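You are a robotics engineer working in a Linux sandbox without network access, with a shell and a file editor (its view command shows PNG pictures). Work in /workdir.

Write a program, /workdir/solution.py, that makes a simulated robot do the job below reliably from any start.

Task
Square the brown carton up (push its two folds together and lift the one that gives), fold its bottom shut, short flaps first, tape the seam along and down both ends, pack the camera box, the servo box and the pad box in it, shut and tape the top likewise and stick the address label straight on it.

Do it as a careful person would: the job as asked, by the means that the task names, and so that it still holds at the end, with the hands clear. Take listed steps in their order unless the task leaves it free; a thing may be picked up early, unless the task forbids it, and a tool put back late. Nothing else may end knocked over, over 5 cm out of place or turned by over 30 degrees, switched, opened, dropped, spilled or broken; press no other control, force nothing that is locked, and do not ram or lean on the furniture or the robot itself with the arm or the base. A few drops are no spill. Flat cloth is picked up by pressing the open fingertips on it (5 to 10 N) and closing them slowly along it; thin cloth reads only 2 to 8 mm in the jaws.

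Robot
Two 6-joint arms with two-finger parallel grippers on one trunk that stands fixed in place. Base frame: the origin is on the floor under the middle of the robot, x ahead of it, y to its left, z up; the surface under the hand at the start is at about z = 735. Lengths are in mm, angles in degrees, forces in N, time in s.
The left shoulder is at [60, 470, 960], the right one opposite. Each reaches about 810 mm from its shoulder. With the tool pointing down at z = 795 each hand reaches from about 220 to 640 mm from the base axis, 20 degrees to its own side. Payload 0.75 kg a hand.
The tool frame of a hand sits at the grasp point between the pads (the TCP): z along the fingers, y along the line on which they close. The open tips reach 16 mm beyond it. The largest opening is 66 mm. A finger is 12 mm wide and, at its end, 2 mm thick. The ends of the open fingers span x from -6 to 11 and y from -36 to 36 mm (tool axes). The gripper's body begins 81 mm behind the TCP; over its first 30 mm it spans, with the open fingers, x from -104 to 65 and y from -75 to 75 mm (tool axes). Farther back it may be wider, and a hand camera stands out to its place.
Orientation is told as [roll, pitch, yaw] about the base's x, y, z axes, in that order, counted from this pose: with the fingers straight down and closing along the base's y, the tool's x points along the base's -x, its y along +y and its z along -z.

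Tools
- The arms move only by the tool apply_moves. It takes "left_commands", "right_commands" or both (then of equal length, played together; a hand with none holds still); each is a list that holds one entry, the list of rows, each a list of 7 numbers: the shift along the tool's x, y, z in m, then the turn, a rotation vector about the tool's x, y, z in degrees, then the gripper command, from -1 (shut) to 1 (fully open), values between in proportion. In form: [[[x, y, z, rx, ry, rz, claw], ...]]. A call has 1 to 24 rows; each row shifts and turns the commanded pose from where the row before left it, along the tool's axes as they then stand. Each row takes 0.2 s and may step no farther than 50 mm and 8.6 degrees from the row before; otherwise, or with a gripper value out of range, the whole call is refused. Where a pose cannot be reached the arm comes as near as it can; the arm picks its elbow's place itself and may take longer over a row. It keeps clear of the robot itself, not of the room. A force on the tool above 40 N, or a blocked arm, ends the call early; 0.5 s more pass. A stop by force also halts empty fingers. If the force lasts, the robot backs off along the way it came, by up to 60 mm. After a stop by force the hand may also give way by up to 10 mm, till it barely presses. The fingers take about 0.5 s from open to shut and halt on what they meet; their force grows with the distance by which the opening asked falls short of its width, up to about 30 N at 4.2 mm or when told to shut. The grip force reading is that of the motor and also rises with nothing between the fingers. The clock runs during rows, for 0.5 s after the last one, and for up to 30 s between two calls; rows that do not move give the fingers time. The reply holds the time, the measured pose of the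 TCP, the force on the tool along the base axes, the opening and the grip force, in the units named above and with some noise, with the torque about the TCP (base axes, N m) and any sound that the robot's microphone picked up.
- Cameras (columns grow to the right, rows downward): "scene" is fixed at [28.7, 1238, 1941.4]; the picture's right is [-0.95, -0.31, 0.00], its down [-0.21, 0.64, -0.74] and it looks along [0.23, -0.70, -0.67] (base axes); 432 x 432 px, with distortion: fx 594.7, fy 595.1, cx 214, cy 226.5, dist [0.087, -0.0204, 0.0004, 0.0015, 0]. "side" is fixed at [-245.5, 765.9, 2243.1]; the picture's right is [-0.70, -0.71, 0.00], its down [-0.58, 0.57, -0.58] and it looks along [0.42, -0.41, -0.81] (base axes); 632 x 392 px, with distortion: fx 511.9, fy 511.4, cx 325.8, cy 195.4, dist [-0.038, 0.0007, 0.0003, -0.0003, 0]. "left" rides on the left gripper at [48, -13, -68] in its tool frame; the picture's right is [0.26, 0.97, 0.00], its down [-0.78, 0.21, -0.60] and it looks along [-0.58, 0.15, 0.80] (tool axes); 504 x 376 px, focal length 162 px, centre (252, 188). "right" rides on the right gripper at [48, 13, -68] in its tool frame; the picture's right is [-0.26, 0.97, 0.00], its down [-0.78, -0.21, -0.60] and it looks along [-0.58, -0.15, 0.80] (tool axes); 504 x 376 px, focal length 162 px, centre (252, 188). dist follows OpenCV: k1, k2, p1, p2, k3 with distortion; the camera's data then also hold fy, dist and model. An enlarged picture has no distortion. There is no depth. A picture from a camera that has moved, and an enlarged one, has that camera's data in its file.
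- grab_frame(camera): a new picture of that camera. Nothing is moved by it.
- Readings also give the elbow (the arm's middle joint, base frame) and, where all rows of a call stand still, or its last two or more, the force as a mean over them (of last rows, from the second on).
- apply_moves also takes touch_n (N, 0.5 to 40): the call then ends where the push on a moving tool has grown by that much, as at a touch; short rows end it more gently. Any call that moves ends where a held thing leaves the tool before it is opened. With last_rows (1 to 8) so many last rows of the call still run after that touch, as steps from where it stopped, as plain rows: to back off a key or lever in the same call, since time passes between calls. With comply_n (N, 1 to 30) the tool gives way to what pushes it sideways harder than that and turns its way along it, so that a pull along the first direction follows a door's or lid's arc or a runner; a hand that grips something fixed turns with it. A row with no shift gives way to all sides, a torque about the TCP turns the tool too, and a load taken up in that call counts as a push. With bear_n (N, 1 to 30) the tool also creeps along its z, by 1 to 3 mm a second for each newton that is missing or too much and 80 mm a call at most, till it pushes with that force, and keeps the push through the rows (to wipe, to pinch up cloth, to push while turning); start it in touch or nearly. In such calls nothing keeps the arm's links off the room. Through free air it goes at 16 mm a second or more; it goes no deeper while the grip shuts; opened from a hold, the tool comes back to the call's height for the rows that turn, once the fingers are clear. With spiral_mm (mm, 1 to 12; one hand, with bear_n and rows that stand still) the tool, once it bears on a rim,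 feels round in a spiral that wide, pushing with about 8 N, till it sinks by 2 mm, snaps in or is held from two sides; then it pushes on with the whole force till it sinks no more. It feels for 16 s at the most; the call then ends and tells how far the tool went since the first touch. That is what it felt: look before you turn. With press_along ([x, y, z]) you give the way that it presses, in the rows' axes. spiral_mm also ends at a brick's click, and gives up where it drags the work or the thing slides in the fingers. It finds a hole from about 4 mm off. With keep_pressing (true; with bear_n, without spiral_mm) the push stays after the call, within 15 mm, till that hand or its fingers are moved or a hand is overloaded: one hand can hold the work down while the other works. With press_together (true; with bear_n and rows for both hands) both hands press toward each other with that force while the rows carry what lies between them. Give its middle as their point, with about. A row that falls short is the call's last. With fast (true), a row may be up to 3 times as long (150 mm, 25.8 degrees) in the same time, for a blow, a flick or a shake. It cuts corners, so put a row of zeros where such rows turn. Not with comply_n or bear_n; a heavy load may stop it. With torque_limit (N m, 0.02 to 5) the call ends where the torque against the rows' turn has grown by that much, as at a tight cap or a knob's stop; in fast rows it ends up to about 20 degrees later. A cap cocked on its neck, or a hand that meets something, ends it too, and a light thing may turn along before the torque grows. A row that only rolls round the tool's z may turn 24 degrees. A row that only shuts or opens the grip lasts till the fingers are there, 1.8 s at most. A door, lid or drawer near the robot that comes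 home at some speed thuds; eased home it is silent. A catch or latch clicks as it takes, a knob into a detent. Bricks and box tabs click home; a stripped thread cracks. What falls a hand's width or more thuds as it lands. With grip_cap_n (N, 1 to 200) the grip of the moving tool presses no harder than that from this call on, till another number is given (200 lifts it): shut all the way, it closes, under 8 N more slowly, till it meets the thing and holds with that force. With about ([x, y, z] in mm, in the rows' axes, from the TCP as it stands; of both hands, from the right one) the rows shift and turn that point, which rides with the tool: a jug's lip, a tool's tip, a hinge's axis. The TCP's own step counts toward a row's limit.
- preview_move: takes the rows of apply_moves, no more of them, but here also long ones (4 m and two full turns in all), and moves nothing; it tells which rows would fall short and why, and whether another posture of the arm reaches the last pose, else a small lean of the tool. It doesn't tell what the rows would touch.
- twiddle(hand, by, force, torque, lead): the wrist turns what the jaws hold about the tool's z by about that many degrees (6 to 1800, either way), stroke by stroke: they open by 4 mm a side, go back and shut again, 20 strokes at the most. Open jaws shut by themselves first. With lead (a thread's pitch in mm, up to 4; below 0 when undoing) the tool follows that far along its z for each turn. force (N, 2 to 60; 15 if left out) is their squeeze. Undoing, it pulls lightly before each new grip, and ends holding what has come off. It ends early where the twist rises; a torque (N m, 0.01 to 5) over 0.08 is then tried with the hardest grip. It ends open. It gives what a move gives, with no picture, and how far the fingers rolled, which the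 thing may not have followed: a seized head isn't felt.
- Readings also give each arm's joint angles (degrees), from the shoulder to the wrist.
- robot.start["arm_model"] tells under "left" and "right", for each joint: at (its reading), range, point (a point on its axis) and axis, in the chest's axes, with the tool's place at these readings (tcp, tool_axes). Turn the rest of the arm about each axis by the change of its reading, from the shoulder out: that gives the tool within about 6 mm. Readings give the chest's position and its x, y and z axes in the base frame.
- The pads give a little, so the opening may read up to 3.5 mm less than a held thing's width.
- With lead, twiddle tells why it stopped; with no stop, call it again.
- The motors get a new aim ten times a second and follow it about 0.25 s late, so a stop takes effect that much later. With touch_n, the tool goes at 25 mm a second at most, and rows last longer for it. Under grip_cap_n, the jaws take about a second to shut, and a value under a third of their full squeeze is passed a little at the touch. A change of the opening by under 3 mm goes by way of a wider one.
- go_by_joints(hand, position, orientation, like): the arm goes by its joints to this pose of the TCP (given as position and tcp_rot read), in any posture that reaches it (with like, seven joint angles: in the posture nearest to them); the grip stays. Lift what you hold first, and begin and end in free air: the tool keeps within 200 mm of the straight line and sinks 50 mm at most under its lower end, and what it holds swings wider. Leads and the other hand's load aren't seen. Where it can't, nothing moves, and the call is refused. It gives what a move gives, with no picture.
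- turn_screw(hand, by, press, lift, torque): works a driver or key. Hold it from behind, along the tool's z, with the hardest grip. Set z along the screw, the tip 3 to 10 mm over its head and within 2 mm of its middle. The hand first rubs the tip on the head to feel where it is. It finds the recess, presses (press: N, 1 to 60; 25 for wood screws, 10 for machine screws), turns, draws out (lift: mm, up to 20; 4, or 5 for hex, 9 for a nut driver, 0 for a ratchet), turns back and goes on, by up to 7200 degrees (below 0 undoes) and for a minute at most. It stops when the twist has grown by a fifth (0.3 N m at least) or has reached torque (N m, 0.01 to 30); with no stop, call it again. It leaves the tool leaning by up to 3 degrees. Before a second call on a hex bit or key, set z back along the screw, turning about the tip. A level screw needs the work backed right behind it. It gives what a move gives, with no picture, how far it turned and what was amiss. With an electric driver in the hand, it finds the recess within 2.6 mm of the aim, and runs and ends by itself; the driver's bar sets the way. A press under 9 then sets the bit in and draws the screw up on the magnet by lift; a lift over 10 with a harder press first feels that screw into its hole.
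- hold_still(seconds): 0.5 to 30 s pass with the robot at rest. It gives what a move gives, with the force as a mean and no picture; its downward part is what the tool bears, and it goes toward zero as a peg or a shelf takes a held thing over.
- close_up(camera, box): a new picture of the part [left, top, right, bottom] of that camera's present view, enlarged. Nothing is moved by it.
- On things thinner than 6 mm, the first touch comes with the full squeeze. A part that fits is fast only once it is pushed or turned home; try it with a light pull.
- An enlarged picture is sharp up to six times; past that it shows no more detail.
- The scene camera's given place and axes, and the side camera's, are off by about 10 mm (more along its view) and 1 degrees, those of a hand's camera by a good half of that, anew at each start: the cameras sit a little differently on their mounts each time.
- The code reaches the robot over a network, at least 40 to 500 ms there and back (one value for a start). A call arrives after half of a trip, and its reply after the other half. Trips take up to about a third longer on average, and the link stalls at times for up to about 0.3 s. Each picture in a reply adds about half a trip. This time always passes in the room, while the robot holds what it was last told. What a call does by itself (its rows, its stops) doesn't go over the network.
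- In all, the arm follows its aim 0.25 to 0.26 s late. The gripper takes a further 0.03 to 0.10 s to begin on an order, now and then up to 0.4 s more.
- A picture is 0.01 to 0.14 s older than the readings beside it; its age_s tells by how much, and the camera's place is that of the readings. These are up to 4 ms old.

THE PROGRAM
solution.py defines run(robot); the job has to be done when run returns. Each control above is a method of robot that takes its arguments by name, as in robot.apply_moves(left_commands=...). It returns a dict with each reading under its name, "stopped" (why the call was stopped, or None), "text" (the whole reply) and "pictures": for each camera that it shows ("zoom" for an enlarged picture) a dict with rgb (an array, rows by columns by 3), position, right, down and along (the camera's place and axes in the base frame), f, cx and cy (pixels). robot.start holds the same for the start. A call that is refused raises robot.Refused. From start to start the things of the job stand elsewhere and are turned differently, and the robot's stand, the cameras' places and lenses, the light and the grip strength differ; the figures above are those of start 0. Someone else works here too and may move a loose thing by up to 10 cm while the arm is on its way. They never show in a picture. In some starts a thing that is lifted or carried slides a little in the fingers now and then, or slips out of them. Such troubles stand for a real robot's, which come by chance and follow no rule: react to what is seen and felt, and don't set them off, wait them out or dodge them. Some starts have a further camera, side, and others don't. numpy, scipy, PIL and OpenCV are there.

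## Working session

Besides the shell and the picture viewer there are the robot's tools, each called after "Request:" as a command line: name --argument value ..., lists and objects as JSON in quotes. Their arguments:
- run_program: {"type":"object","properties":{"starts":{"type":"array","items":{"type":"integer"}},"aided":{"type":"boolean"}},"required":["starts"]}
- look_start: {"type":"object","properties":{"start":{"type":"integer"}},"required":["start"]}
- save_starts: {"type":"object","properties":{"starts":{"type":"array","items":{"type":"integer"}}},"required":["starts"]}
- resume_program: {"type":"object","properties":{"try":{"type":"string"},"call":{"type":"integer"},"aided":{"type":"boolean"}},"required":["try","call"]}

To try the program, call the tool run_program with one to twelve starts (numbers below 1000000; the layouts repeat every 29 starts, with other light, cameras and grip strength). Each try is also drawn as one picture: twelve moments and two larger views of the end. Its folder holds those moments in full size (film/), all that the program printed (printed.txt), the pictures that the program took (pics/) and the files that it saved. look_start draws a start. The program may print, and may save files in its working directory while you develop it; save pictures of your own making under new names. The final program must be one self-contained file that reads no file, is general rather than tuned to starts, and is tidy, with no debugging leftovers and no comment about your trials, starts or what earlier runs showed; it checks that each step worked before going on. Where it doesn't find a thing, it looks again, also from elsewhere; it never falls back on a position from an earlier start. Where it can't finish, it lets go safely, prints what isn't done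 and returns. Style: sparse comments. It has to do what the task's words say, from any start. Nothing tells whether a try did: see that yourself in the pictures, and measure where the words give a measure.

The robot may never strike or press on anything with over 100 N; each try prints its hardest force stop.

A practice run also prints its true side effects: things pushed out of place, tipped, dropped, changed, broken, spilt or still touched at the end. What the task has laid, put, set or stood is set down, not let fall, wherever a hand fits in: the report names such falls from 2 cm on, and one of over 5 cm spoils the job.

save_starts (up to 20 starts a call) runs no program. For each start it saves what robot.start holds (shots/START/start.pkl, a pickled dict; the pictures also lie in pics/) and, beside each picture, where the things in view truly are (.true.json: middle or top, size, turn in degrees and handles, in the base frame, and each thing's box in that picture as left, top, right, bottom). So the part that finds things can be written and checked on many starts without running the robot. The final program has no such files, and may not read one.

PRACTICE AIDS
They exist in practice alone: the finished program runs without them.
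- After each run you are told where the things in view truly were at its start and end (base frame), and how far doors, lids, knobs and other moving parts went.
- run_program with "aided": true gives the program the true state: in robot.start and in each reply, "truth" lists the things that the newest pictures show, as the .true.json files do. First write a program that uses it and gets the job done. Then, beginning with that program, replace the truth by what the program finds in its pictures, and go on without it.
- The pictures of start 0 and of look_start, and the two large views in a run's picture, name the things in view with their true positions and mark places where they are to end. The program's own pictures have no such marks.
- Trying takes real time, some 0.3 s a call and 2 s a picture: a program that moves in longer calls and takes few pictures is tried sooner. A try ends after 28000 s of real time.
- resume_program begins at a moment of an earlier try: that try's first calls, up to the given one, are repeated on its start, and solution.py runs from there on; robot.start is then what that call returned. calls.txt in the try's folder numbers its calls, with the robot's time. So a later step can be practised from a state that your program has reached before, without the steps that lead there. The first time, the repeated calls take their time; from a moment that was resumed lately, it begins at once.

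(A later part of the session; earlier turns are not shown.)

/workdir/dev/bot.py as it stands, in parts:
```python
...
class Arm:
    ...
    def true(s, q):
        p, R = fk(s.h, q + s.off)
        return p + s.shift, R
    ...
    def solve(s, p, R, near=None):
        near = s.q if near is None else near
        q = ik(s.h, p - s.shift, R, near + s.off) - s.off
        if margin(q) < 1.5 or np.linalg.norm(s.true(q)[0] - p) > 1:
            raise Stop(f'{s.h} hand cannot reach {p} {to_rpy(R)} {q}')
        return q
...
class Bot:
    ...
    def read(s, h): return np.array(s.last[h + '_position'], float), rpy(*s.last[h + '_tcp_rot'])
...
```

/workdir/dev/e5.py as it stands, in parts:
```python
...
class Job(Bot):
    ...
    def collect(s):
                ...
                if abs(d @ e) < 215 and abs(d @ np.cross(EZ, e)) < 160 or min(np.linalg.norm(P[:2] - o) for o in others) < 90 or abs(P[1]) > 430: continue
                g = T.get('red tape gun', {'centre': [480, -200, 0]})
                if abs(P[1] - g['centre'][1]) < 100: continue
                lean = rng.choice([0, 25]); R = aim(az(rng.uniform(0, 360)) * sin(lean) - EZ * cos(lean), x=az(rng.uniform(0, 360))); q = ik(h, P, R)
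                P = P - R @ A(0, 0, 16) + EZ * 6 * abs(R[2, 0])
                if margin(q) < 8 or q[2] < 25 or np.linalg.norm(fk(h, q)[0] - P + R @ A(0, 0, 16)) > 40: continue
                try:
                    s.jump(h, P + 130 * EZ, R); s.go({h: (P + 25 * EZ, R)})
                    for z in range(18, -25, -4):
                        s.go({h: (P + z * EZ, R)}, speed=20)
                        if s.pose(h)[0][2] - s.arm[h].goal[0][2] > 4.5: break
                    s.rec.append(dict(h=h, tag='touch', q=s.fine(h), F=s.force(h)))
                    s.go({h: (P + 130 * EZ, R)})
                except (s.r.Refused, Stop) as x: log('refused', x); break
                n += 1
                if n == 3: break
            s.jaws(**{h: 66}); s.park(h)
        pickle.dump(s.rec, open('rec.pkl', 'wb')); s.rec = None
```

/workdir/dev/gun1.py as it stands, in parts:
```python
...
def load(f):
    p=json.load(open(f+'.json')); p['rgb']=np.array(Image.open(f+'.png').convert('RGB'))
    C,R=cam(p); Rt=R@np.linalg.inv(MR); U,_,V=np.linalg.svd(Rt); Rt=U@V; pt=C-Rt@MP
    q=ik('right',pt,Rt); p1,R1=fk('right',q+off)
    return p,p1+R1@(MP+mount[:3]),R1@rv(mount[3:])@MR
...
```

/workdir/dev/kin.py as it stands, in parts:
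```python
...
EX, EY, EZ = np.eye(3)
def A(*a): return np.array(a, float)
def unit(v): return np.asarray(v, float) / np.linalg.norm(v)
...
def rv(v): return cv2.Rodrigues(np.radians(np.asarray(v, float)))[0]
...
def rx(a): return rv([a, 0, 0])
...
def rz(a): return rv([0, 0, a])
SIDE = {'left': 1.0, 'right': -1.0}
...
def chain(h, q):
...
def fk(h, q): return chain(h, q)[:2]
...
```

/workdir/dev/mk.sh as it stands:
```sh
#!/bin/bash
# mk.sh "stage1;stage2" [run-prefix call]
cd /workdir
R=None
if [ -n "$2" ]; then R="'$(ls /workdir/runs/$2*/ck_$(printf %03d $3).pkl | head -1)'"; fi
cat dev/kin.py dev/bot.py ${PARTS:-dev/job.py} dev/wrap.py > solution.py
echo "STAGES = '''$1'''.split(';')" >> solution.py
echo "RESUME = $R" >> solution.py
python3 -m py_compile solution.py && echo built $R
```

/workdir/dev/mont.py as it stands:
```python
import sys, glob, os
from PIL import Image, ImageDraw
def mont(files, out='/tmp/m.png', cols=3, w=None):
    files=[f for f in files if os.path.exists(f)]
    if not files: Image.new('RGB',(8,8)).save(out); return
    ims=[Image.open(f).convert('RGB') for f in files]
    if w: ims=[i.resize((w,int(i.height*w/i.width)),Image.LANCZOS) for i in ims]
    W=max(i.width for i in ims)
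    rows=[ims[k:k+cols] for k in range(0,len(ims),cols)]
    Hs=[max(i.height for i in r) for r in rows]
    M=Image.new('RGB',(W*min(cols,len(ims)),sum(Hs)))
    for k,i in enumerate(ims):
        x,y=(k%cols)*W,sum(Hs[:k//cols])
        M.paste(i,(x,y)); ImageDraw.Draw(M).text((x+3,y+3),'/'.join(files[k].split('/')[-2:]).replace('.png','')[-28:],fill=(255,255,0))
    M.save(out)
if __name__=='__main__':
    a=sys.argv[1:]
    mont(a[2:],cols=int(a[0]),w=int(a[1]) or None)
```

View /tmp/m.png

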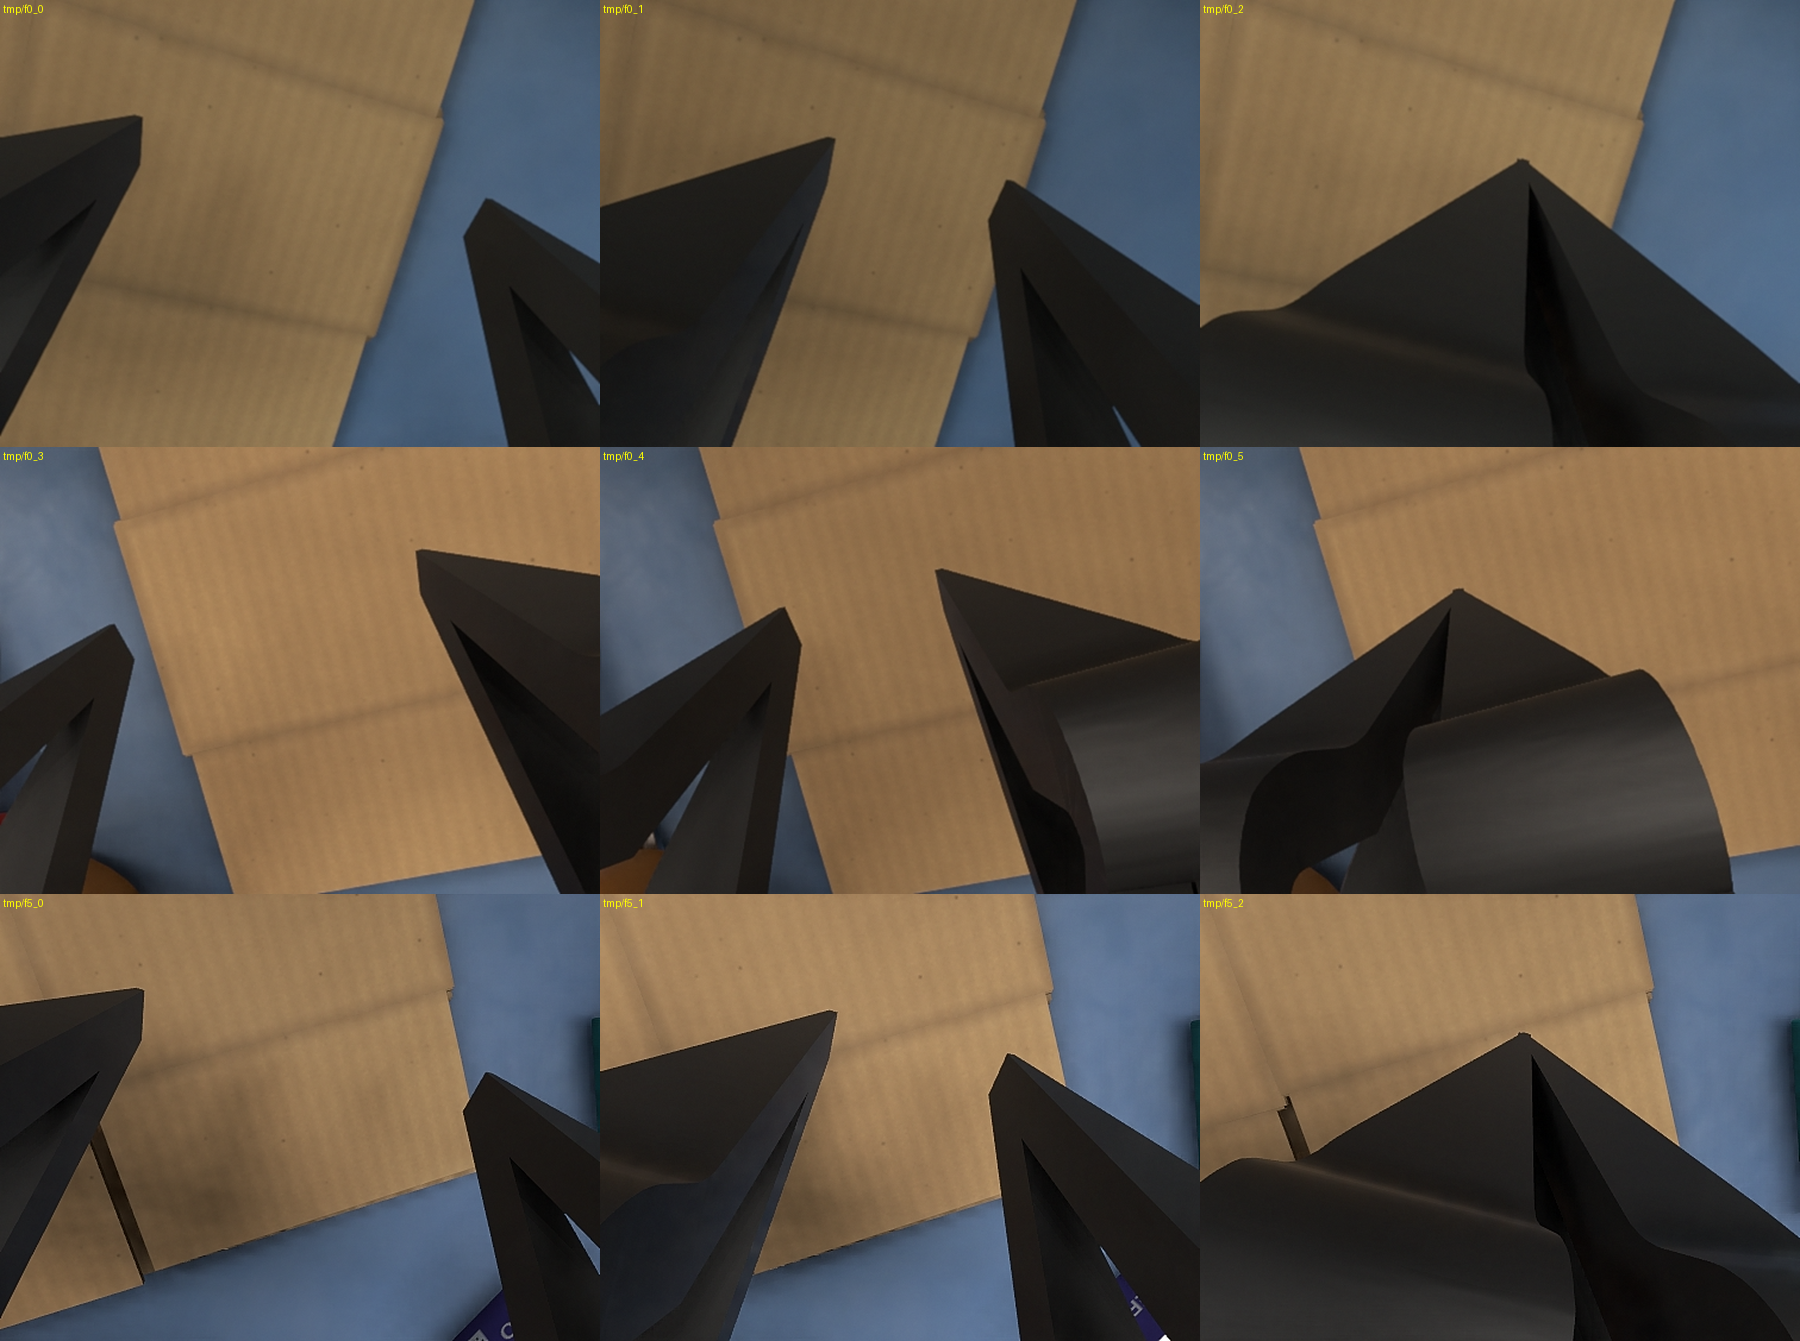

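```bash
cd /workdir; sed -i 's/for z in range(18, -25, -4):/for z in range(18, -25, -3):/; s/> 4.5: break/> 3.2: break/' dev/e5.py; PARTS=dev/e5.py dev/mk.sh "collect"
cat > /tmp/c.py <<'EOF'
exec(open('/workdir/dev/kin.py').read())
import json,glob
np.set_printoptions(precision=2)
rec=pickle.load(open('/workdir/runs/061_start0/rec.pkl','rb'))
for e in rec:
    if e['tag'] in('wide','zoom') or e['tag'] in('fing','fingz') and e['op']>60: p=e['p']; print(e['h'],e['tag'],p['rgb'].shape,{k:np.round(v,3) for k,v in p.items() if k in('f','cx','cy','along','position')})
for n in range(19):
    s=pickle.load(open(f'/workdir/shots/{n}/start.pkl','rb')); T={}
    for f in glob.glob(f'/workdir/shots/{n}/pics/*.true.json'):
        for t in json.load(open(f))['things']: T[t['name']]=t
    out=[]
    for k,p in s['pictures'].items():
        f=p['rgb'].astype('f4')+2; S=f.sum(2); w=(f[...,0]-f[...,2])/S; g=f[...,1]/S
        br=(w>.1)&(w<.35)&(S>250); bl=(w<-.08)&(S>150)
        out.append('%s %.2f %.3f %3.0f|%.2f %.3f %3.0f'%(k[:2],np.median(w[br]),np.median(g[br]),np.median(S[br]),np.median(w[bl]),np.median(g[bl]),np.median(S[bl])))
    print(n,s['chest position'],'  '.join(out))
EOF
python3 /tmp/c.py
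```

```text
built None
scene wide (432, 432, 3) {'position': array([  28.7, 1238. , 1941.4]), 'along': array([ 0.23, -0.7 , -0.67]), 'f': np.float64(594.7), 'cx': np.float64(214.0), 'cy': np.float64(226.5)}
side wide (392, 632, 3) {'position': array([-245.5,  765.9, 2243.1]), 'along': array([ 0.42, -0.41, -0.81]), 'f': np.float64(511.9), 'cx': np.float64(325.8), 'cy': np.float64(195.4)}
scene zoom (432, 432, 3) {'position': array([  28.7, 1238. , 1941.4]), 'along': array([ 0.23, -0.7 , -0.67]), 'f': np.float64(1447.2), 'cx': np.float64(162.8), 'cy': np.float64(178.4)}
side zoom (389, 632, 3) {'position': array([-245.5,  765.9, 2243.1]), 'along': array([ 0.42, -0.41, -0.81]), 'f': np.float64(1324.3), 'cx': np.float64(234.7), 'cy': np.float64(117.7)}
left fing (376, 504, 3) {'position': array([344.7, 128.9, 932.8]), 'along': array([ 0.15,  0.15, -0.98]), 'f': np.float64(161.6), 'cx': np.float64(252.0), 'cy': np.float64(188.0)}
left fingz (376, 504, 3) {'position': array([344.7, 128.9, 932.8]), 'along': array([ 0.15,  0.15, -0.98]), 'f': np.float64(399.3), 'cx': np.float64(252.0), 'cy': np.float64(188.0)}
right fing (376, 504, 3) {'position': array([344.4, -87.4, 931.1]), 'along': array([ 0.16, -0.15, -0.98]), 'f': np.float64(161.6), 'cx': np.float64(252.0), 'cy': np.float64(188.0)}
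right fingz (376, 504, 3) {'position': array([344.5, -87.3, 931.1]), 'along': array([ 0.16, -0.15, -0.98]), 'f': np.float64(399.3), 'cx': np.float64(252.0), 'cy': np.float64(188.0)}
0 [0.0, -0.1, 959.9] sc 0.19 0.341 375|-0.13 0.329 330  ri 0.20 0.338 403|-0.13 0.328 345  le 0.18 0.346 374|-0.14 0.331 342  si 0.20 0.336 344|-0.13 0.326 295
1 [0.1, -0.1, 959.9] sc 0.18 0.338 340|-0.16 0.325 268  ri 0.17 0.339 467|-0.14 0.324 403  le 0.16 0.341 506|-0.15 0.326 449  si 0.17 0.337 375|-0.15 0.324 343
2 [-0.0, -0.0, 959.8] sc 0.21 0.341 381|-0.11 0.331 295  ri 0.18 0.343 523|-0.12 0.332 422  le 0.21 0.341 478|-0.09 0.333 445  si 0.22 0.340 415|-0.09 0.333 305
3 [-0.0, -0.0, 960.0] sc 0.15 0.343 442|-0.17 0.327 415  ri 0.16 0.342 458|-0.16 0.328 412  le 0.16 0.342 431|-0.15 0.329 422  si 0.15 0.343 415|-0.17 0.327 380
4 [-0.1, -0.1, 960.0] sc 0.19 0.338 356|-0.14 0.327 310  ri 0.18 0.340 396|-0.14 0.328 341  le 0.18 0.338 511|-0.12 0.330 441  si 0.19 0.337 408|-0.14 0.324 321
5 [0.1, -0.2, 959.9] sc 0.18 0.339 371|-0.16 0.325 302  ri 0.16 0.342 421|-0.15 0.326 337  le 0.18 0.339 438|-0.14 0.327 424  si 0.19 0.340 286|-0.14 0.326 222
6 [-0.0, 0.1, 960.1] sc 0.18 0.342 383|-0.14 0.329 307  ri 0.17 0.340 483|-0.15 0.328 410  le 0.17 0.340 497|-0.14 0.328 425  si 0.18 0.342 390|-0.13 0.329 341
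7 [0.1, -0.1, 960.0] sc 0.15 0.340 409|-0.17 0.324 383  ri 0.15 0.340 520|-0.15 0.326 484  le 0.13 0.343 459|-0.18 0.326 443  si 0.13 0.343 413|-0.18 0.326 392
8 [0.1, -0.1, 959.8] sc 0.19 0.338 385|-0.13 0.326 325  ri 0.20 0.335 460|-0.11 0.328 415  le 0.18 0.339 488|-0.14 0.327 441  si 0.18 0.340 369|-0.15 0.327 312
9 [0.1, -0.0, 960.1] sc 0.19 0.341 406|-0.14 0.329 373  ri 0.16 0.345 423|-0.15 0.330 365  le 0.20 0.336 380|-0.12 0.327 403  si 0.18 0.345 352|-0.15 0.331 311
10 [0.0, 0.1, 959.9] sc 0.19 0.341 374|-0.13 0.329 318  ri 0.20 0.338 443|-0.11 0.329 376  le 0.19 0.343 404|-0.12 0.332 382  si 0.19 0.343 371|-0.13 0.330 305
11 [0.0, 0.1, 960.1] sc 0.19 0.344 368|-0.13 0.332 342  ri 0.18 0.346 436|-0.12 0.334 399  le 0.17 0.346 443|-0.14 0.334 414  si 0.18 0.344 375|-0.15 0.331 365
12 [0.0, 0.1, 960.0] sc 0.16 0.337 396|-0.16 0.322 329  ri 0.16 0.338 387|-0.16 0.322 325  le 0.16 0.339 429|-0.17 0.322 368  si 0.16 0.338 371|-0.17 0.322 313
13 [0.0, 0.0, 960.0] sc 0.21 0.337 399|-0.11 0.328 311  ri 0.19 0.342 417|-0.13 0.331 371  le 0.19 0.340 482|-0.12 0.329 433  si 0.19 0.341 425|-0.12 0.329 373
14 [0.0, -0.0, 960.0] sc 0.16 0.347 399|-0.16 0.331 353  ri 0.15 0.348 417|-0.15 0.333 370  le 0.18 0.340 419|-0.12 0.329 432  si 0.16 0.346 440|-0.14 0.332 367
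15 [0.1, -0.1, 960.1] sc 0.19 0.337 413|-0.14 0.325 338  ri 0.17 0.338 402|-0.15 0.323 335  le 0.18 0.340 362|-0.13 0.328 349  si 0.18 0.343 392|-0.14 0.330 315
16 [0.1, -0.1, 959.9] sc 0.19 0.337 400|-0.13 0.326 320  ri 0.16 0.340 428|-0.16 0.324 362  le 0.15 0.341 396|-0.17 0.323 359  si 0.16 0.342 430|-0.16 0.326 351
17 [-0.0, 0.1, 960.0] sc 0.20 0.338 461|-0.11 0.329 407  ri 0.18 0.340 421|-0.13 0.329 370  le 0.18 0.338 487|-0.13 0.327 438  si 0.20 0.335 396|-0.12 0.325 301
18 [0.1, 0.2, 960.0] sc 0.20 0.336 453|-0.11 0.326 371  ri 0.19 0.337 426|-0.12 0.327 353  le 0.18 0.343 493|-0.11 0.333 508  si 0.18 0.339 489|-0.11 0.328 450
```

Request:
run_program --starts '[2,4]' --aided true

```text
start 2: the program ran to its end; ended at 157 s after 126 calls; force stops 0; side effects: none; picture: runs/062_start2/film.png
truly, at the start (base frame, mm): brown carton middle [371.0, 203.0, 737.0], turned -53.0 degrees; camera box middle [435.0, 428.0, 752.0], turned -157.0 degrees; brown carton inside top [335.0, 177.0, 813.0], turned -53.0 degrees; servo box middle [564.0, 275.0, 755.0], turned -160.0 degrees; pad box middle [576.0, 361.0, 751.0], turned -3.0 degrees; address label middle [504.0, -429.0, 810.0], turned -64.0 degrees; brown carton back bottom flap middle [389.0, 30.0, 746.0], turned to 0.0 degrees (shut 90.0, open 0.0); brown carton front bottom flap middle [300.0, 150.0, 737.0], turned to 0.0 degrees (shut 90.0, open 0.0); brown carton left bottom flap middle [282.0, 181.0, 743.0], turned to 0.0 degrees (shut 90.0, open 0.0); ball of twine middle [435.0, 570.0, 770.0], turned -90.0 degrees; brown carton back wall middle [460.0, 83.0, 746.0], turned to 178.0 degrees (shut 90.0, open 0.0); brown carton left wall middle [350.0, 231.0, 743.0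], turned to 2.0 degrees (shut 90.0, open 0.0); brown carton left top flap middle [418.0, 282.0, 743.0], turned to 0.0 degrees (shut 90.0, open 0.0); brown carton front top flap middle [442.0, 256.0, 737.0], turned to 0.0 degrees (shut 90.0, open 0.0); brown carton back top flap middle [532.0, 136.0, 746.0], turned to 0.0 degrees (shut 90.0, open 0.0); red tape gun middle [476.0, -205.0, 764.0], turned 7.0 degrees
truly, at the end (base frame, mm): brown carton middle [371.0, 203.0, 737.0], turned -53.0 degrees; camera box middle [435.0, 428.0, 752.0], turned -157.0 degrees; brown carton inside top [335.0, 177.0, 813.0], turned -53.0 degrees; servo box middle [564.0, 275.0, 755.0], turned -160.0 degrees; pad box middle [576.0, 361.0, 751.0], turned -3.0 degrees; address label middle [504.0, -429.0, 810.0], turned -64.0 degrees; ball of twine middle [435.0, 570.0, 770.0], turned -90.0 degrees; label feeder middle [534.0, -414.0, 772.0], turned -64.0 degrees; brown carton left top flap middle [418.0, 282.0, 743.0], turned to 0.0 degrees (shut 90.0, open 0.0); brown carton left wall middle [350.0, 231.0, 743.0], turned to 2.0 degrees (shut 90.0, open 0.0); brown carton front top flap middle [442.0, 256.0, 737.0], turned to 0.0 degrees (shut 90.0, open 0.0); brown carton left bottom flap middle [282.0, 181.0, 743.0], turned to 0.0 degrees (shut 90.0, open 0.0); red tape gun middle [476.0, -205.0, 764.0], turned 7.0 degrees; brown carton front bottom flap middle [300.0, 150.0, 737.0], turned to 0.0 degrees (shut 90.0, open 0.0)
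truly, parts that move: brown carton back bottom flap turns from 90 (shut) to 0 (open) degrees: 0 at the start, 0 to 0 on the way, 0 at the end; brown carton front bottom flap turns from 90 (shut) to 0 (open) degrees: 0 at the start, 0 to 0 on the way, 0 at the end; brown carton left bottom flap turns from 90 (shut) to 0 (open) degrees: 0 at the start, 0 to 0 on the way, 0 at the end; brown carton back wall turns from 90 (shut) to 0 (open) degrees: 178 at the start, 178 to 178 on the way, 178 at the end; brown carton left wall turns from 90 (shut) to 0 (open) degrees: 2 at the start, 2 to 2 on the way, 2 at the end; brown carton left top flap turns from 90 (shut) to 0 (open) degrees: 0 at the start, 0 to 0 on the way, 0 at the end; brown carton front top flap turns from 90 (shut) to 0 (open) degrees: 0 at the start, 0 to 0 on the way, 0 at the end; brown carton back top flap turns from 90 (shut) to 0 (open) degrees: 0 at the start, 0 to 0 on the way, 0 at the end

start 4: the program ran to its end; ended at 231 s after 165 calls; force stops 0; side effects: none; picture: runs/062_start4/film.png
truly, at the start (base frame, mm): brown carton middle [535.0, 175.0, 737.0], turned -90.0 degrees; camera box middle [738.0, 374.0, 752.0], turned -7.0 degrees; brown carton inside top [490.0, 175.0, 813.0], turned -90.0 degrees; servo box middle [447.0, 454.0, 755.0], turned 118.0 degrees; pad box middle [556.0, 370.0, 751.0], turned -69.0 degrees; address label middle [503.0, -335.0, 810.0], turned -90.0 degrees; brown carton back bottom flap middle [446.0, 25.0, 746.0], turned to 0.0 degrees (shut 90.0, open 0.0); brown carton right bottom flap middle [450.0, -10.0, 739.0], turned to -0.0 degrees (shut 90.0, open 0.0); brown carton back wall middle [535.0, 25.0, 746.0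], turned to 178.0 degrees (shut 90.0, open 0.0); brown carton right wall middle [535.0, -10.0, 739.0], turned to 2.0 degrees (shut 90.0, open 0.0); brown carton left bottom flap middle [450.0, 210.0, 743.0], turned to 0.0 degrees (shut 90.0, open 0.0); brown carton front bottom flap middle [446.0, 175.0, 737.0], turned to 0.0 degrees (shut 90.0, open 0.0); red tape gun middle [544.0, -186.0, 764.0], turned 2.0 degrees; brown carton left wall middle [535.0, 210.0, 743.0], turned to 2.0 degrees (shut 90.0, open 0.0); brown carton right top flap middle [620.0, -10.0, 739.0], turned to -0.0 degrees (shut 90.0, open 0.0); brown carton back top flap middle [624.0, 25.0, 746.0], turned to 0.0 degrees (shut 90.0, open 0.0)
truly, at the end (base frame, mm): brown carton middle [535.0, 175.0, 737.0], turned -90.0 degrees; camera box middle [738.0, 374.0, 752.0], turned -7.0 degrees; brown carton inside top [490.0, 175.0, 813.0], turned -90.0 degrees; servo box middle [464.0, 524.0, 755.0], turned 118.0 degrees; pad box middle [556.0, 370.0, 751.0], turned -69.0 degrees; address label middle [503.0, -335.0, 810.0], turned -90.0 degrees; ball of twine middle [535.0, 620.0, 770.0], turned -90.0 degrees; label feeder middle [536.0, -335.0, 772.0], turned -90.0 degrees; brown carton left bottom flap middle [450.0, 210.0, 743.0], turned to 0.0 degrees (shut 90.0, open 0.0); brown carton front bottom flap middle [446.0, 175.0, 737.0], turned to 0.0 degrees (shut 90.0, open 0.0)
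truly, parts that move: brown carton back bottom flap turns from 90 (shut) to 0 (open) degrees: 0 at the start, 0 to 0 on the way, 0 at the end; brown carton right bottom flap turns from 90 (shut) to 0 (open) degrees: -0 at the start, -0 to -0 on the way, -0 at the end; brown carton back wall turns from 90 (shut) to 0 (open) degrees: 178 at the start, 178 to 178 on the way, 178 at the end; brown carton right wall turns from 90 (shut) to 0 (open) degrees: 2 at the start, 2 to 2 on the way, 2 at the end; brown carton left bottom flap turns from 90 (shut) to 0 (open) degrees: 0 at the start, 0 to 0 on the way, 0 at the end; brown carton front bottom flap turns from 90 (shut) to 0 (open) degrees: 0 at the start, 0 to 0 on the way, 0 at the end; brown carton left wall turns from 90 (shut) to 0 (open) degrees: 2 at the start, 2 to 2 on the way, 2 at the end; brown carton right top flap turns from 90 (shut) to 0 (open) degrees: -0 at the start, -0 to -0 on the way, -0 at the end
```

```bash
cd /workdir; cat > dev/eye.py <<'EOF'

TABLE = 735.0
sin = lambda a: np.sin(np.radians(a))
cos = lambda a: np.cos(np.radians(a))
def az(a): return A(cos(a), sin(a), 0)
def heading(v): return np.degrees(np.arctan2(v[1], v[0]))
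def wrap(a, period=360): return (a + period / 2) % period - period / 2

class Prism:
    """Points and tangents along the edges of a convex prism, in its own axes."""
    def __init__(s, ring, height, step):
        n = len(ring)
        s.V = np.array([[*p, z] for z in (-height / 2, height / 2) for p in ring], float)
        edges = [(k + i, k + (i + 1) % n) for k in (0, n) for i in range(n)] + [(i, i + n) for i in range(n)]
        P, T = [], []
        for a, b in s.V[edges]:
            m = round(np.linalg.norm(b - a) / step)
            P += [a + (b - a) * (i + .5) / m for i in range(m)]
            T += [unit(b - a)] * m
        s.P, s.T = np.array(P), np.array(T)
def block(x, y, z, step=10): return Prism([(-x / 2, -y / 2), (x / 2, -y / 2), (x / 2, y / 2), (-x / 2, y / 2)], z, step)
def disc(r, z): return Prism([r * az(a)[:2] for a in range(0, 360, 12)], z, r / 5)
def points(parts): return np.vstack([b.P @ R.T + t for b, R, t in parts])

def tint(c):
    c = c + 3
    total = c.sum(-1)
    return (c[..., 0] - c[..., 2]) / total, c[..., 1] / total - 1 / 3, total
def brown(c):
    warm, green, total = tint(c)
    return (warm > .085) & (green > -.05) & (green < .04) & (total > 90)
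def blue(c):
    warm, green, total = tint(c)
    return (warm < -.06) & (np.abs(green + .005) < .025) & (total > 90)

class View:
    """A picture, and where the robot believed its camera to be."""
    def __init__(s, camera, picture, mount=None):
        s.camera, s.f = camera, float(picture['f'])
        s.centre = A(picture['cx'], picture['cy']) - .5
        s.rgb = picture['rgb'].astype('f4')
        s.size = A(*s.rgb.shape[1::-1])
        u, _, v = np.linalg.svd(np.c_[picture['right'], picture['down'], picture['along']])
        s.C, s.R = s.told = np.array(picture['position'], float), u @ v
        s.slack = np.zeros(6)
    def project(s, P):
        d = (P - s.C) @ s.R
        return d[..., :2] / np.maximum(d[..., 2:], 1) * s.f + s.centre, d[..., 2]
    def sample(s, uv):
        q = uv.reshape(-1, uv.shape[-2], 2).astype('f4')
        c = cv2.remap(s.rgb, q[..., 0], q[..., 1], cv2.INTER_LINEAR, borderValue=0)
        return c.reshape(*uv.shape[:-1], 3)
    def outline(s, parts):
        """Indices of the points on the parts' common silhouette, their pixels, outward normals and depths."""
        P = points(parts)
        uv, z = s.project(P)
        t = s.project(P + np.vstack([b.T @ R.T for b, R, _ in parts]))[0] - uv
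        k = np.flatnonzero((z > 25) & (uv > 2).all(1) & (uv < s.size - 3).all(1))
        n = t[k, ::-1] * A(1, -1) / np.maximum(np.linalg.norm(t[k], axis=1, keepdims=True), 1e-9)
        probes = uv[k] + A(.2, 3, -.2, -3)[:, None, None] * n
        covered = np.zeros(probes.shape[:2], bool)
        for b, R, o in parts:
            q, depth = s.project(b.V @ R.T + o)
            if depth.min() < 15:
                q, depth = s.project(np.vstack([b.V, b.P]) @ R.T + o)
            if (depth >= 15).sum() > 2:
                hull = q[depth >= 15][cv2.convexHull(q[depth >= 15].astype('f4'), returnPoints=False)[:, 0]]
                inward = (np.roll(hull, -1, 0) - hull)[:, ::-1] * A(-1, 1)
                covered |= (probes @ inward.T >= (hull * inward).sum(1)).all(-1)
        ahead, behind = covered[:2].any(0), covered[2:].any(0)
        n[ahead] *= -1
        on = ahead != behind
        return k[on], uv[k[on]], n[on], z[k[on]]
    def edges(s, uv, n, reach, inside, outside):
        """How far along each normal the colour changes from inside to outside, and whether it does."""
        step = np.maximum(reach / 14, .7) * np.ones(len(uv))
        c = s.sample(uv[:, None] + (np.arange(-17, 18) * step[:, None])[..., None] * n[:, None])
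        away = np.abs(np.arange(-14, 15)) * step[:, None] / np.reshape(reach + 1, (-1, 1))
        jump = np.linalg.norm(c[:, 2:-4] - c[:, 4:-2], axis=2)
        score = jump * inside(c[:, :-6]) * outside(c[:, 6:]) * (1 - .4 * away) * (away < 1)
        i, k = np.arange(len(uv)), score.argmax(1)
        w = c[i[:, None], k[:, None] + np.arange(7)] - c[i, k + 6][:, None]
        share = np.clip((w * w[:, :1]).sum(2) / np.maximum((w[:, :1] ** 2).sum(2), 1), 0, 1)
        return (k - 17.5 + share.sum(1)) * step, score[i, k] > 8

def adjust(views, shape, x, spread, colours, reaches, rig=None):
    """Fits the parameters x of shape to the edges in the views; with rig, also the cameras and arms."""
    x0, x, nx = np.array(x, float), np.array(x, float), len(x)
    free = rig.spread if rig else np.zeros(0)
    base = nx + len(free)
    prior = np.r_[spread, free, np.tile(SLACK, len(views))] ** -2.
    for v in views:
        v.slack = np.zeros(6)
        v.place()
    for reach in reaches:
        parts, marks = shape(x), []
        for v in views:
            k, uv, n, z = v.outline(parts)
            off, ok = v.edges(uv, n, reach * v.f / z, *colours) if len(k) else (z, k > 0)
            marks.append((k[ok], (uv + off[:, None] * n)[ok], n[ok]))
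        for _ in range(3):
            P = points(shape(x))
            dP = np.stack([points(shape(x + .01 * d)) - P for d in np.eye(nx)], -1) / .01
            H = np.diag(prior)
            g = prior * np.concatenate([x - x0, rig.values if rig else []] + [v.slack for v in views])
            for i, (v, (k, target, n)) in enumerate(zip(views, marks)):
                uv, z = v.project(P[k])
                r = ((uv - target) * n).sum(1)
                pull = np.c_[n * v.f, -((uv - v.centre) * n).sum(1)] / z[:, None] @ v.R.T
                camera = -np.c_[pull, np.radians(np.cross(P[k] - v.C, pull))]
                J = np.c_[np.einsum('ni,nij->nj', pull, dP[k]), camera @ (rig.jacobian(v) if rig else np.zeros((6, 0))), camera]
                scale = np.maximum(.5, reach / 5 * v.f / z)
                w = 1 / (scale ** 2 + r ** 2)
                at = np.r_[:base, base + 6 * i:base + 6 * i + 6]
                H[np.ix_(at, at)] += J.T @ (J * w[:, None])
                g[at] += J.T @ (w * r)
                v.miss = r * z / v.f
            step = -np.linalg.solve(H, g)
            x += step[:nx]
            if rig:
                rig.values += step[nx:base]
            for v, d in zip(views, step[base:].reshape(-1, 6)):
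                v.slack += d
                v.place()
    return x, np.sqrt(np.diag(np.linalg.inv(H))[:nx])
SLACK = A(.7, .7, .7, .1, .1, .1)

CARD, FLAP, LONG, SHORT = 3.5, 76, 220, 150
WALLS = [block(LONG, CARD, 101, 12), block(SHORT, CARD, 94, 12)]
FLAPS = [block(LONG - 3, CARD, FLAP, 12), block(SHORT - 8, CARD, FLAP, 12)]
def carton(R, origin, shear, upper, lower):
    """The tube's axis is R's z. Walls and flaps count from the long wall on the -y side, anticlockwise."""
    parts, corner = [], -LONG / 2 * EX - SHORT / 2 * az(shear)
    for i, turn in enumerate((0, shear, 180, 180 + shear)):
        W, length, half = rz(turn), (LONG, SHORT)[i % 2], (50.5, 47)[i % 2]
        middle = corner + W @ A(length / 2, -CARD / 2, 0)
        corner = corner + length * W[:, 0]
        parts.append((WALLS[i % 2], W, middle))
        for end, angle in ((1, upper[i]), (-1, lower[i])):
            F = W @ rx(-end * angle)
            parts.append((FLAPS[i % 2], F, middle + end * (half * EZ + FLAP / 2 * F[:, 2])))
    return [(b, R @ Q, origin + R @ t) for b, Q, t in parts]
def lying(x):
    """x: middle of the wall on the table, its heading, the angle of the short walls."""
    e = az(x[2])
    middle = A(x[0], x[1], TABLE + CARD) + SHORT / 2 * (e * cos(x[3]) + EZ * sin(x[3]))
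    return carton(np.c_[e, EZ, np.cross(e, EZ)], middle, x[3], [0] * 4, [0] * 4)
EOF
cat > dev/an7.py <<'EOF'
exec(open('/workdir/dev/kin.py').read()); exec(open('/workdir/dev/eye.py').read())
import sys
np.set_printoptions(precision=2)
def levers(h, q):
    p, R, ax, pt = chain(h, q)
    G = np.zeros(6)
    for c, n in ((pt[2], 2), (pt[3], 3), (p - 100 * R[:, 2] - 10 * R[:, 0], 6)):
        G[:n] += (ax[:n] * np.cross(c - pt[:n], -EZ)).sum(1) / 1000
    return G
def terms(h,q,mode):
    G=levers(h,q); I=np.eye(6); c=[(I[j],3) for j in range(6)]
    if 'g' in mode: c+=[(I[1]*G[1],.6),(I[2]*G[2],.6),(I[3]*G[3],2),(I[4]*G[4],2)]
    if 'k' in mode: c+=[(I[j]*q[j]/100,1) for j in range(6)]
    if 's' in mode: c+=[(I[j]*f(q[j]),.5) for j in range(6) for f in (sin,cos)]
    if 'b' in mode: c+=[(I[j]*np.tanh(G[j]/.005),.3) for j in (3,4)]
    return np.array([a for a,b in c]).T, np.array([b for a,b in c])
class Rig:
    def __init__(s,cams,mode):
        s.mode=mode; s.at={}; sp=[]
        for c in cams:
            a=np.r_[5,5,5,.6,.6,.6,terms('left',np.zeros(6),mode)[1]] if c in SIDE else A(12,12,12,1,1,1)
            s.at[c]=slice(len(sp),len(sp)+len(a)); sp+=list(a)
        s.spread=np.array(sp); s.values=np.zeros(len(sp))
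    def tool(s,h,q): return chain(h,q+terms(h,q,s.mode)[0]@s.values[s.at[h]][6:])
    def attach(s,v,q):
        if v.camera in SIDE:
            v.q=q; p,R=fk(v.camera,q); v.mount=R.T@(v.C-p),R.T@v.R; v.terms=terms(v.camera,q,s.mode)[0]
        def place():
            x=s.values[s.at[v.camera]]
            if v.camera in SIDE:
                p,R,ax,pt=v.ch=chain(v.camera,v.q+v.terms@x[6:]); C,Q=p+R@(v.mount[0]+x[:3]),R@rv(x[3:6])@v.mount[1]
            else: C,Q=v.told[0]+x[:3],rv(x[3:6])@v.told[1]
            v.C,v.R=C+v.slack[:3],rv(v.slack[3:])@Q
        v.place=place; return v
    def jacobian(s,v):
        J=np.zeros((6,len(s.values))); B=J[:,s.at[v.camera]]
        if v.camera in SIDE:
            p,R,ax,pt=v.ch; B[:3,:3]=B[3:,3:6]=R; B[:,6:]=np.r_[np.radians(np.cross(ax,v.C-pt)).T,ax.T]@v.terms
        else: B[:]=np.eye(6)
        return J
RUNS={0:'061_start0',5:'061_start5',2:'062_start2',4:'062_start4'}
TRUE={0:(361,96,-94.4),5:(352,107,-62),2:(371,203,-53),4:(535,175,-90)}
def load(st,mode):
    rec=pickle.load(open(f'/workdir/runs/{RUNS[st]}/rec.pkl','rb'))
    E=[e for e in rec if e['tag'] in('view','zoom') or e['tag'] in('fing','fingz') and e['op']>60]
    rig=Rig(sorted({e['h'] for e in E}),mode)
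    return rec,rig,[rig.attach(View(e['h'],e['p']),e['q']) for e in E]
if __name__=='__main__':
  for st in RUNS:
    for mode in sys.argv[1:]:
        rec,rig,views=load(st,mode); t=time.time()
        x,sd=adjust(views,lying,[*TRUE[st],2],A(20,20,5,.01),(brown,blue),(40,25,12,6,3,2),rig)
        print(st,mode,'%.1fs'%(time.time()-t),x-[*TRUE[st],2],'slack',np.sqrt(np.mean([v.slack**2 for v in views if v.camera in SIDE],0)),'miss %.2f'%np.median(np.abs(np.concatenate([v.miss for v in views]))),sum(len(v.miss) for v in views))
        for h in SIDE:
            z=[]
            for e in rec:
                if e['tag']=='touch' and e['h']==h:
                    p,R=rig.tool(h,e['q'])[:2]; z.append((p+16*R[:,2])[2]-6*abs(R[2,0])-abs(R[2,1])-TABLE)
            print('    ',h[0],rig.values[rig.at[h]],'touch',np.array(z))
EOF
python3 dev/an7.py c g k s
```

```text
0 c 2.3s [1.3  3.25 0.27 0.  ] slack [0.3  0.56 0.37 0.06 0.04 0.04] miss 0.28 2157
     l [ 0.64 -0.32  4.32  0.85  0.18  0.02  0.68  0.74 -0.59 -3.11  0.78 -0.33] touch [ 6.96 -2.67 -2.93]
     r [ 2.04  6.28 -6.59 -0.74  0.21  0.1  -0.52 -0.22  0.29  2.45 -1.26  4.1 ] touch [-1.67  3.81]
0 g 2.1s [1.87 3.72 0.27 0.  ] slack [0.24 0.53 0.23 0.04 0.03 0.04] miss 0.27 2164
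     l [ 0.59 -0.12  4.26  0.84  0.17  0.02  0.68  1.08 -1.06 -3.18  0.86 -0.25 -0.26  0.61 -0.29  1.39] touch [ 7.83 -2.47 -2.62]
     r [ 1.99  6.13 -6.86 -0.77  0.21  0.1  -0.49  0.09 -0.03  2.35 -1.26  4.12 -0.1   0.19 -2.43 -1.91] touch [-2.34  3.18]
0 k 2.1s [2.07 3.25 0.26 0.  ] slack [0.25 0.53 0.24 0.04 0.03 0.04] miss 0.26 2158
     l [ 0.53 -0.2   3.21  0.84  0.18  0.02  0.81  1.13 -0.22 -3.09  0.86 -0.32 -0.32 -1.01 -0.51  0.03 -0.23 -0.02] touch [ 8.   -2.69 -2.81]
     r [ 2.12  6.25 -6.41 -0.75  0.18  0.1  -0.63 -0.04 -0.3   2.43 -1.27  4.06  0.09  0.15  0.31  0.01  0.28  0.07] touch [-2.37  3.18]
0 s 2.3s [2.76 3.62 0.32 0.  ] slack [0.24 0.51 0.24 0.04 0.03 0.04] miss 0.27 2158
     l [ 0.49 -0.15  3.37  0.84  0.2   0.02  0.44  1.11 -0.82 -3.2   0.98 -0.3  -0.12  0.3  -0.6   0.03  0.1   0.28  0.09  0.07 -0.31  0.07 -0.07 -0.03] touch [ 7.92 -2.55 -2.67]
     r [ 2.14  6.13 -6.75 -0.77  0.2   0.09 -0.75  0.28 -0.15  2.44 -1.3   4.    0.1   0.14 -0.06 -0.08 -0.1  -0.14  0.12 -0.11  0.25  0.05  0.04  0.07] touch [-2.73  2.77]
5 c 2.1s [-3.14  1.32 -0.43  0.  ] slack [0.32 0.4  0.34 0.05 0.03 0.04] miss 0.23 2774
     l [-0.49 -2.29  2.65 -0.14 -0.61  0.1  -0.5   0.39 -0.24  0.83  1.31 -1.99] touch [-2.54  4.77 -3.04]
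     r [-5.18  4.37  5.33  0.1   0.14 -0.16 -0.93  0.19 -0.24  2.73  1.26 -2.04] touch [ 0.32 -0.79 -0.64]
5 g 2.2s [-2.64  0.91 -0.45  0.  ] slack [0.31 0.38 0.3  0.04 0.03 0.03] miss 0.22 2774
     l [-0.8  -2.16  2.8  -0.13 -0.55  0.1  -0.49  0.65 -0.32  0.76  1.24 -2.02 -0.21  0.02 -2.35 -1.6 ] touch [-2.51  5.27 -2.77]
     r [-5.1   4.36  5.03  0.09  0.13 -0.16 -0.99  0.26 -0.22  2.71  1.25 -2.08 -0.01 -0.06 -0.76 -0.82] touch [-0.02 -1.14 -0.97]
5 k 2.2s [-3.11  0.95 -0.4   0.  ] slack [0.34 0.37 0.32 0.04 0.03 0.04] miss 0.22 2775
     l [-0.55 -2.46  3.2  -0.16 -0.6   0.11 -0.55  0.37 -0.54  0.83  1.16 -1.97  0.12  0.05  0.25  0.01  0.26  0.01] touch [-2.33  5.35 -2.67]
     r [-5.19  4.36  4.83  0.1   0.15 -0.16 -0.91  0.27 -0.27  2.73  1.25 -2.09 -0.08 -0.04 -0.02  0.    0.04  0.  ] touch [-0.02 -1.15 -0.96]
5 s 2.4s [-3.01  0.84 -0.45  0.  ] slack [0.32 0.34 0.28 0.04 0.03 0.04] miss 0.22 2774
     l [-0.64 -2.25  3.19 -0.15 -0.58  0.1  -0.36  0.46 -0.32  0.47  1.14 -1.95  0.03 -0.17 -0.03 -0.06 -0.02 -0.12  0.29  0.26  0.24 -0.03  0.05 -0.08] touch [-2.36  5.27 -2.7 ]
     r [-5.29  4.23  4.45  0.11  0.16 -0.16 -1.25  0.24 -0.33  2.69  1.34 -2.03  0.13  0.34 -0.03  0.05  0.09  0.06  0.05  0.06 -0.09 -0.13  0.   -0.01] touch [-0.19 -1.4  -1.15]
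2 c 2.4s [ 1.64  3.39 -0.38  0.  ] slack [0.37 0.37 0.29 0.05 0.03 0.05] miss 0.28 2952
     l [ 4.1  -0.64 -7.09  0.44  0.22  0.08  1.18  0.27 -0.05 -4.08 -0.61 -2.71] touch [ 4.54 -2.56 -1.28]
     r [ 4.5   0.35  0.01  0.55 -0.45  0.02  0.45  0.03 -0.08 -1.48 -0.22  0.  ] touch []
2 g 2.3s [ 1.95  3.4  -0.36  0.  ] slack [0.36 0.38 0.26 0.04 0.03 0.05] miss 0.28 2956
     l [ 4.2  -0.57 -7.23  0.45  0.21  0.08  1.19  0.32 -0.09 -4.15 -0.66 -2.7  -0.    0.03 -1.87 -1.01] touch [ 4.32 -2.87 -1.54]
     r [ 4.42  0.33  0.12  0.56 -0.44  0.01  0.43  0.21 -0.07 -1.45 -0.2  -0.03 -0.13 -0.12  0.62  0.22] touch []
2 k 2.4s [ 2.05  3.79 -0.34  0.  ] slack [0.33 0.35 0.26 0.04 0.03 0.04] miss 0.28 2952
     l [ 4.14 -0.57 -7.01  0.45  0.2   0.08  1.12  0.26 -0.28 -4.16 -0.74 -2.72  0.06  0.21  0.21  0.2   0.18  0.06] touch [ 4.12 -3.   -1.66]
     r [ 4.37  0.38 -0.08  0.57 -0.44  0.01  0.59  0.14 -0.32 -1.39 -0.16 -0.1  -0.33 -0.02  0.16 -0.02 -0.22  0.01] touch []
2 s 2.2s [ 1.99  3.61 -0.34  0.  ] slack [0.3  0.35 0.25 0.04 0.03 0.04] miss 0.29 2954
     l [ 4.05 -0.7  -7.05  0.44  0.22  0.09  1.    0.42 -0.24 -4.06 -0.47 -2.74  0.07  0.15  0.1  -0.18  0.18 -0.16  0.08 -0.08 -0.12 -0.21  0.06  0.06] touch [ 3.9  -3.15 -1.8 ]
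     r [ 4.31  0.39  0.11  0.57 -0.43  0.01  0.4   0.12 -0.1  -1.42 -0.25 -0.1  -0.11  0.13  0.   -0.04 -0.04 -0.1  -0.05  0.06 -0.1   0.14  0.02  0.08] touch []
4 c 2.2s [0.12 6.21 0.71 0.  ] slack [0.37 0.36 0.27 0.03 0.03 0.04] miss 0.28 3316
     l [-1.18 -3.21  7.41  0.49 -0.35  0.15 -0.79  0.01  0.28  0.27  0.76 -2.85] touch [-2.09 -1.63 -1.43]
     r [-0.54 -0.56  3.    0.12 -0.15 -0.07  1.34  0.48 -0.53 -1.78 -1.64 -1.59] touch [-1.25 -1.37 -1.22]
4 g 2.0s [0.58 6.46 0.74 0.  ] slack [0.35 0.33 0.25 0.03 0.02 0.04] miss 0.27 3312
     l [-0.9  -3.26  7.14  0.5  -0.38  0.15 -0.82  0.11  0.37  0.26  0.76 -2.85  0.   -0.29 -1.3  -0.31] touch [-2.69 -2.23 -2.01]
     r [-0.49 -0.62  2.97  0.11 -0.15 -0.07  1.32  0.85 -0.75 -1.77 -1.62 -1.66 -0.24  0.15 -0.29 -0.56] touch [-1.72 -1.85 -1.76]
4 k 2.5s [0.49 6.55 0.75 0.  ] slack [0.32 0.34 0.24 0.03 0.02 0.04] miss 0.28 3312
     l [-0.94 -3.28  7.58  0.48 -0.37  0.15 -0.87 -0.01 -0.07  0.23  0.76 -2.85  0.1   0.37  0.29  0.09  0.09  0.  ] touch [-2.58 -2.3  -1.84]
     r [-0.55 -0.58  2.98  0.11 -0.16 -0.07  1.35  0.68 -0.73 -1.77 -1.63 -1.66 -0.03 -0.31  0.03  0.02  0.06  0.02] touch [-1.52 -1.66 -1.55]
4 s 2.5s [0.51 6.44 0.74 0.  ] slack [0.31 0.32 0.24 0.03 0.02 0.04] miss 0.28 3310
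     l [-1.06 -3.09  7.15  0.49 -0.36  0.15 -1.02  0.11  0.19  0.2   0.84 -2.88  0.06  0.24  0.14 -0.06 -0.01 -0.14  0.09  0.08 -0.05 -0.12  0.06  0.  ] touch [-2.73 -2.43 -1.94]
     r [-0.46 -0.59  3.03  0.11 -0.16 -0.07  1.26  0.6  -0.66 -1.76 -1.67 -1.66  0.08  0.02 -0.13  0.06 -0.06 -0.06 -0.01 -0.04  0.1   0.05  0.02 -0.03] touch [-1.57 -1.7  -1.59]
```

```bash
cd /workdir; cat > dev/draw.py <<'EOF'
def overlay(v, parts, colours, name, reach=3, k=2):
    im = cv2.resize(np.clip(v.rgb, 0, 255).astype('u1'), None, fx=k, fy=k, interpolation=cv2.INTER_CUBIC)
    i, uv, n, z = v.outline(parts)
    if len(i):
        off, ok = v.edges(uv, n, reach * v.f / z, *colours)
        for p, o in zip(uv, ok): cv2.circle(im, tuple((((p + .5) * k - .5) * 16).astype(int).tolist()), 24, (0, 255, 0) if o else (255, 0, 255), -1, cv2.LINE_AA, 4)
    Image.fromarray(im).save(name)
EOF
cat > /tmp/a.py <<'EOF'
__name__='x'
exec(open('/workdir/dev/an7.py').read()); exec(open('/workdir/dev/draw.py').read())
acc={}
for st in RUNS:
    rec,rig,views=load(st,'c')
    x,sd=adjust(views,lying,[*TRUE[st],2],A(20,20,5,.01),(brown,blue),(40,25,12,6,3,2),rig)
    parts=lying(x); P=points(parts); e=az(x[2]); f=np.cross(e,EZ)
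    for v in views:
        k,uv,n,z=v.outline(parts)
        if not len(k): continue
        off,ok=v.edges(uv,n,3*v.f/z,brown,blue); d=P[k]-A(x[0],x[1],TABLE)
        for a,b,c,o in zip((d@e)[ok],(d@f)[ok],d[ok,2],(off*z/v.f)[ok]):
            key=('end%+d'%np.sign(b),int((a+110)//75)) if abs(b)>122 and -105<a<255 else ('L' if a<0 else 'R',int(np.sign(b)*(abs(b)>50)))
            acc.setdefault(key+(int(c>5),),[]).append(o)
    if st==4:
        for i in (0,5,9,25): overlay(views[i],parts,(brown,blue),f'/tmp/o{i}.png')
    print([ (e['h'][0],e['F'].round()) for e in rec if e['tag']=='touch'])
for k in sorted(acc):
    if len(acc[k])>30: print(k,len(acc[k]),'%.2f'%np.median(acc[k]),end=' | ')
EOF
python3 /tmp/a.py; python3 dev/mont.py 2 900 /tmp/o0.png /tmp/o5.png /tmp/o9.png /tmp/o25.png
```

```text
[('l', array([0., 1., 8.])), ('l', array([-10.,   7.,  25.])), ('l', array([-9.,  6., 24.])), ('r', array([-16.,  -3.,  26.])), ('r', array([-5., -2.,  7.]))]
[('l', array([-9.,  1., 18.])), ('l', array([-3., -2.,  8.])), ('l', array([-16.,   2.,  17.])), ('r', array([-11.,  -3.,  14.])), ('r', array([-9., -0., 16.])), ('r', array([-11.,  -1.,  18.]))]
[('l', array([-6., 10.,  8.])), ('l', array([-13.,   5.,  14.])), ('l', array([-7.,  2., 14.]))]
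[('l', array([-12.,   3.,  14.])), ('l', array([-6.,  2.,  8.])), ('l', array([-9.,  5., 22.])), ('r', array([-7., -2., 16.])), ('r', array([-12.,  -3.,  25.])), ('r', array([-11.,  -6.,  27.]))]
('L', -1, 0) 336 -0.39 | ('L', -1, 1) 363 0.36 | ('L', 0, 0) 355 0.39 | ('L', 0, 1) 601 -0.39 | ('L', 1, 0) 244 -0.25 | ('L', 1, 1) 215 0.27 | ('R', -1, 1) 722 -0.42 | ('R', 0, 1) 989 0.38 | ('R', 1, 1) 643 -0.41 | ('end+1', 0, 0) 254 -0.11 | ('end+1', 1, 0) 392 -0.08 | ('end+1', 1, 1) 99 -0.20 | ('end+1', 2, 0) 343 0.15 | ('end+1', 2, 1) 376 0.16 | ('end+1', 3, 0) 98 -1.01 | ('end+1', 3, 1) 555 0.08 | ('end+1', 4, 0) 47 -0.41 | ('end+1', 4, 1) 551 0.05 | ('end-1', 0, 0) 384 0.00 | ('end-1', 0, 1) 385 -0.04 | ('end-1', 1, 0) 298 -0.13 | ('end-1', 1, 1) 523 -0.19 | ('end-1', 2, 0) 141 -0.33 | ('end-1', 2, 1) 749 0.18 | ('end-1', 3, 1) 790 0.07 | ('end-1', 4, 1) 726 -0.01 | 
```

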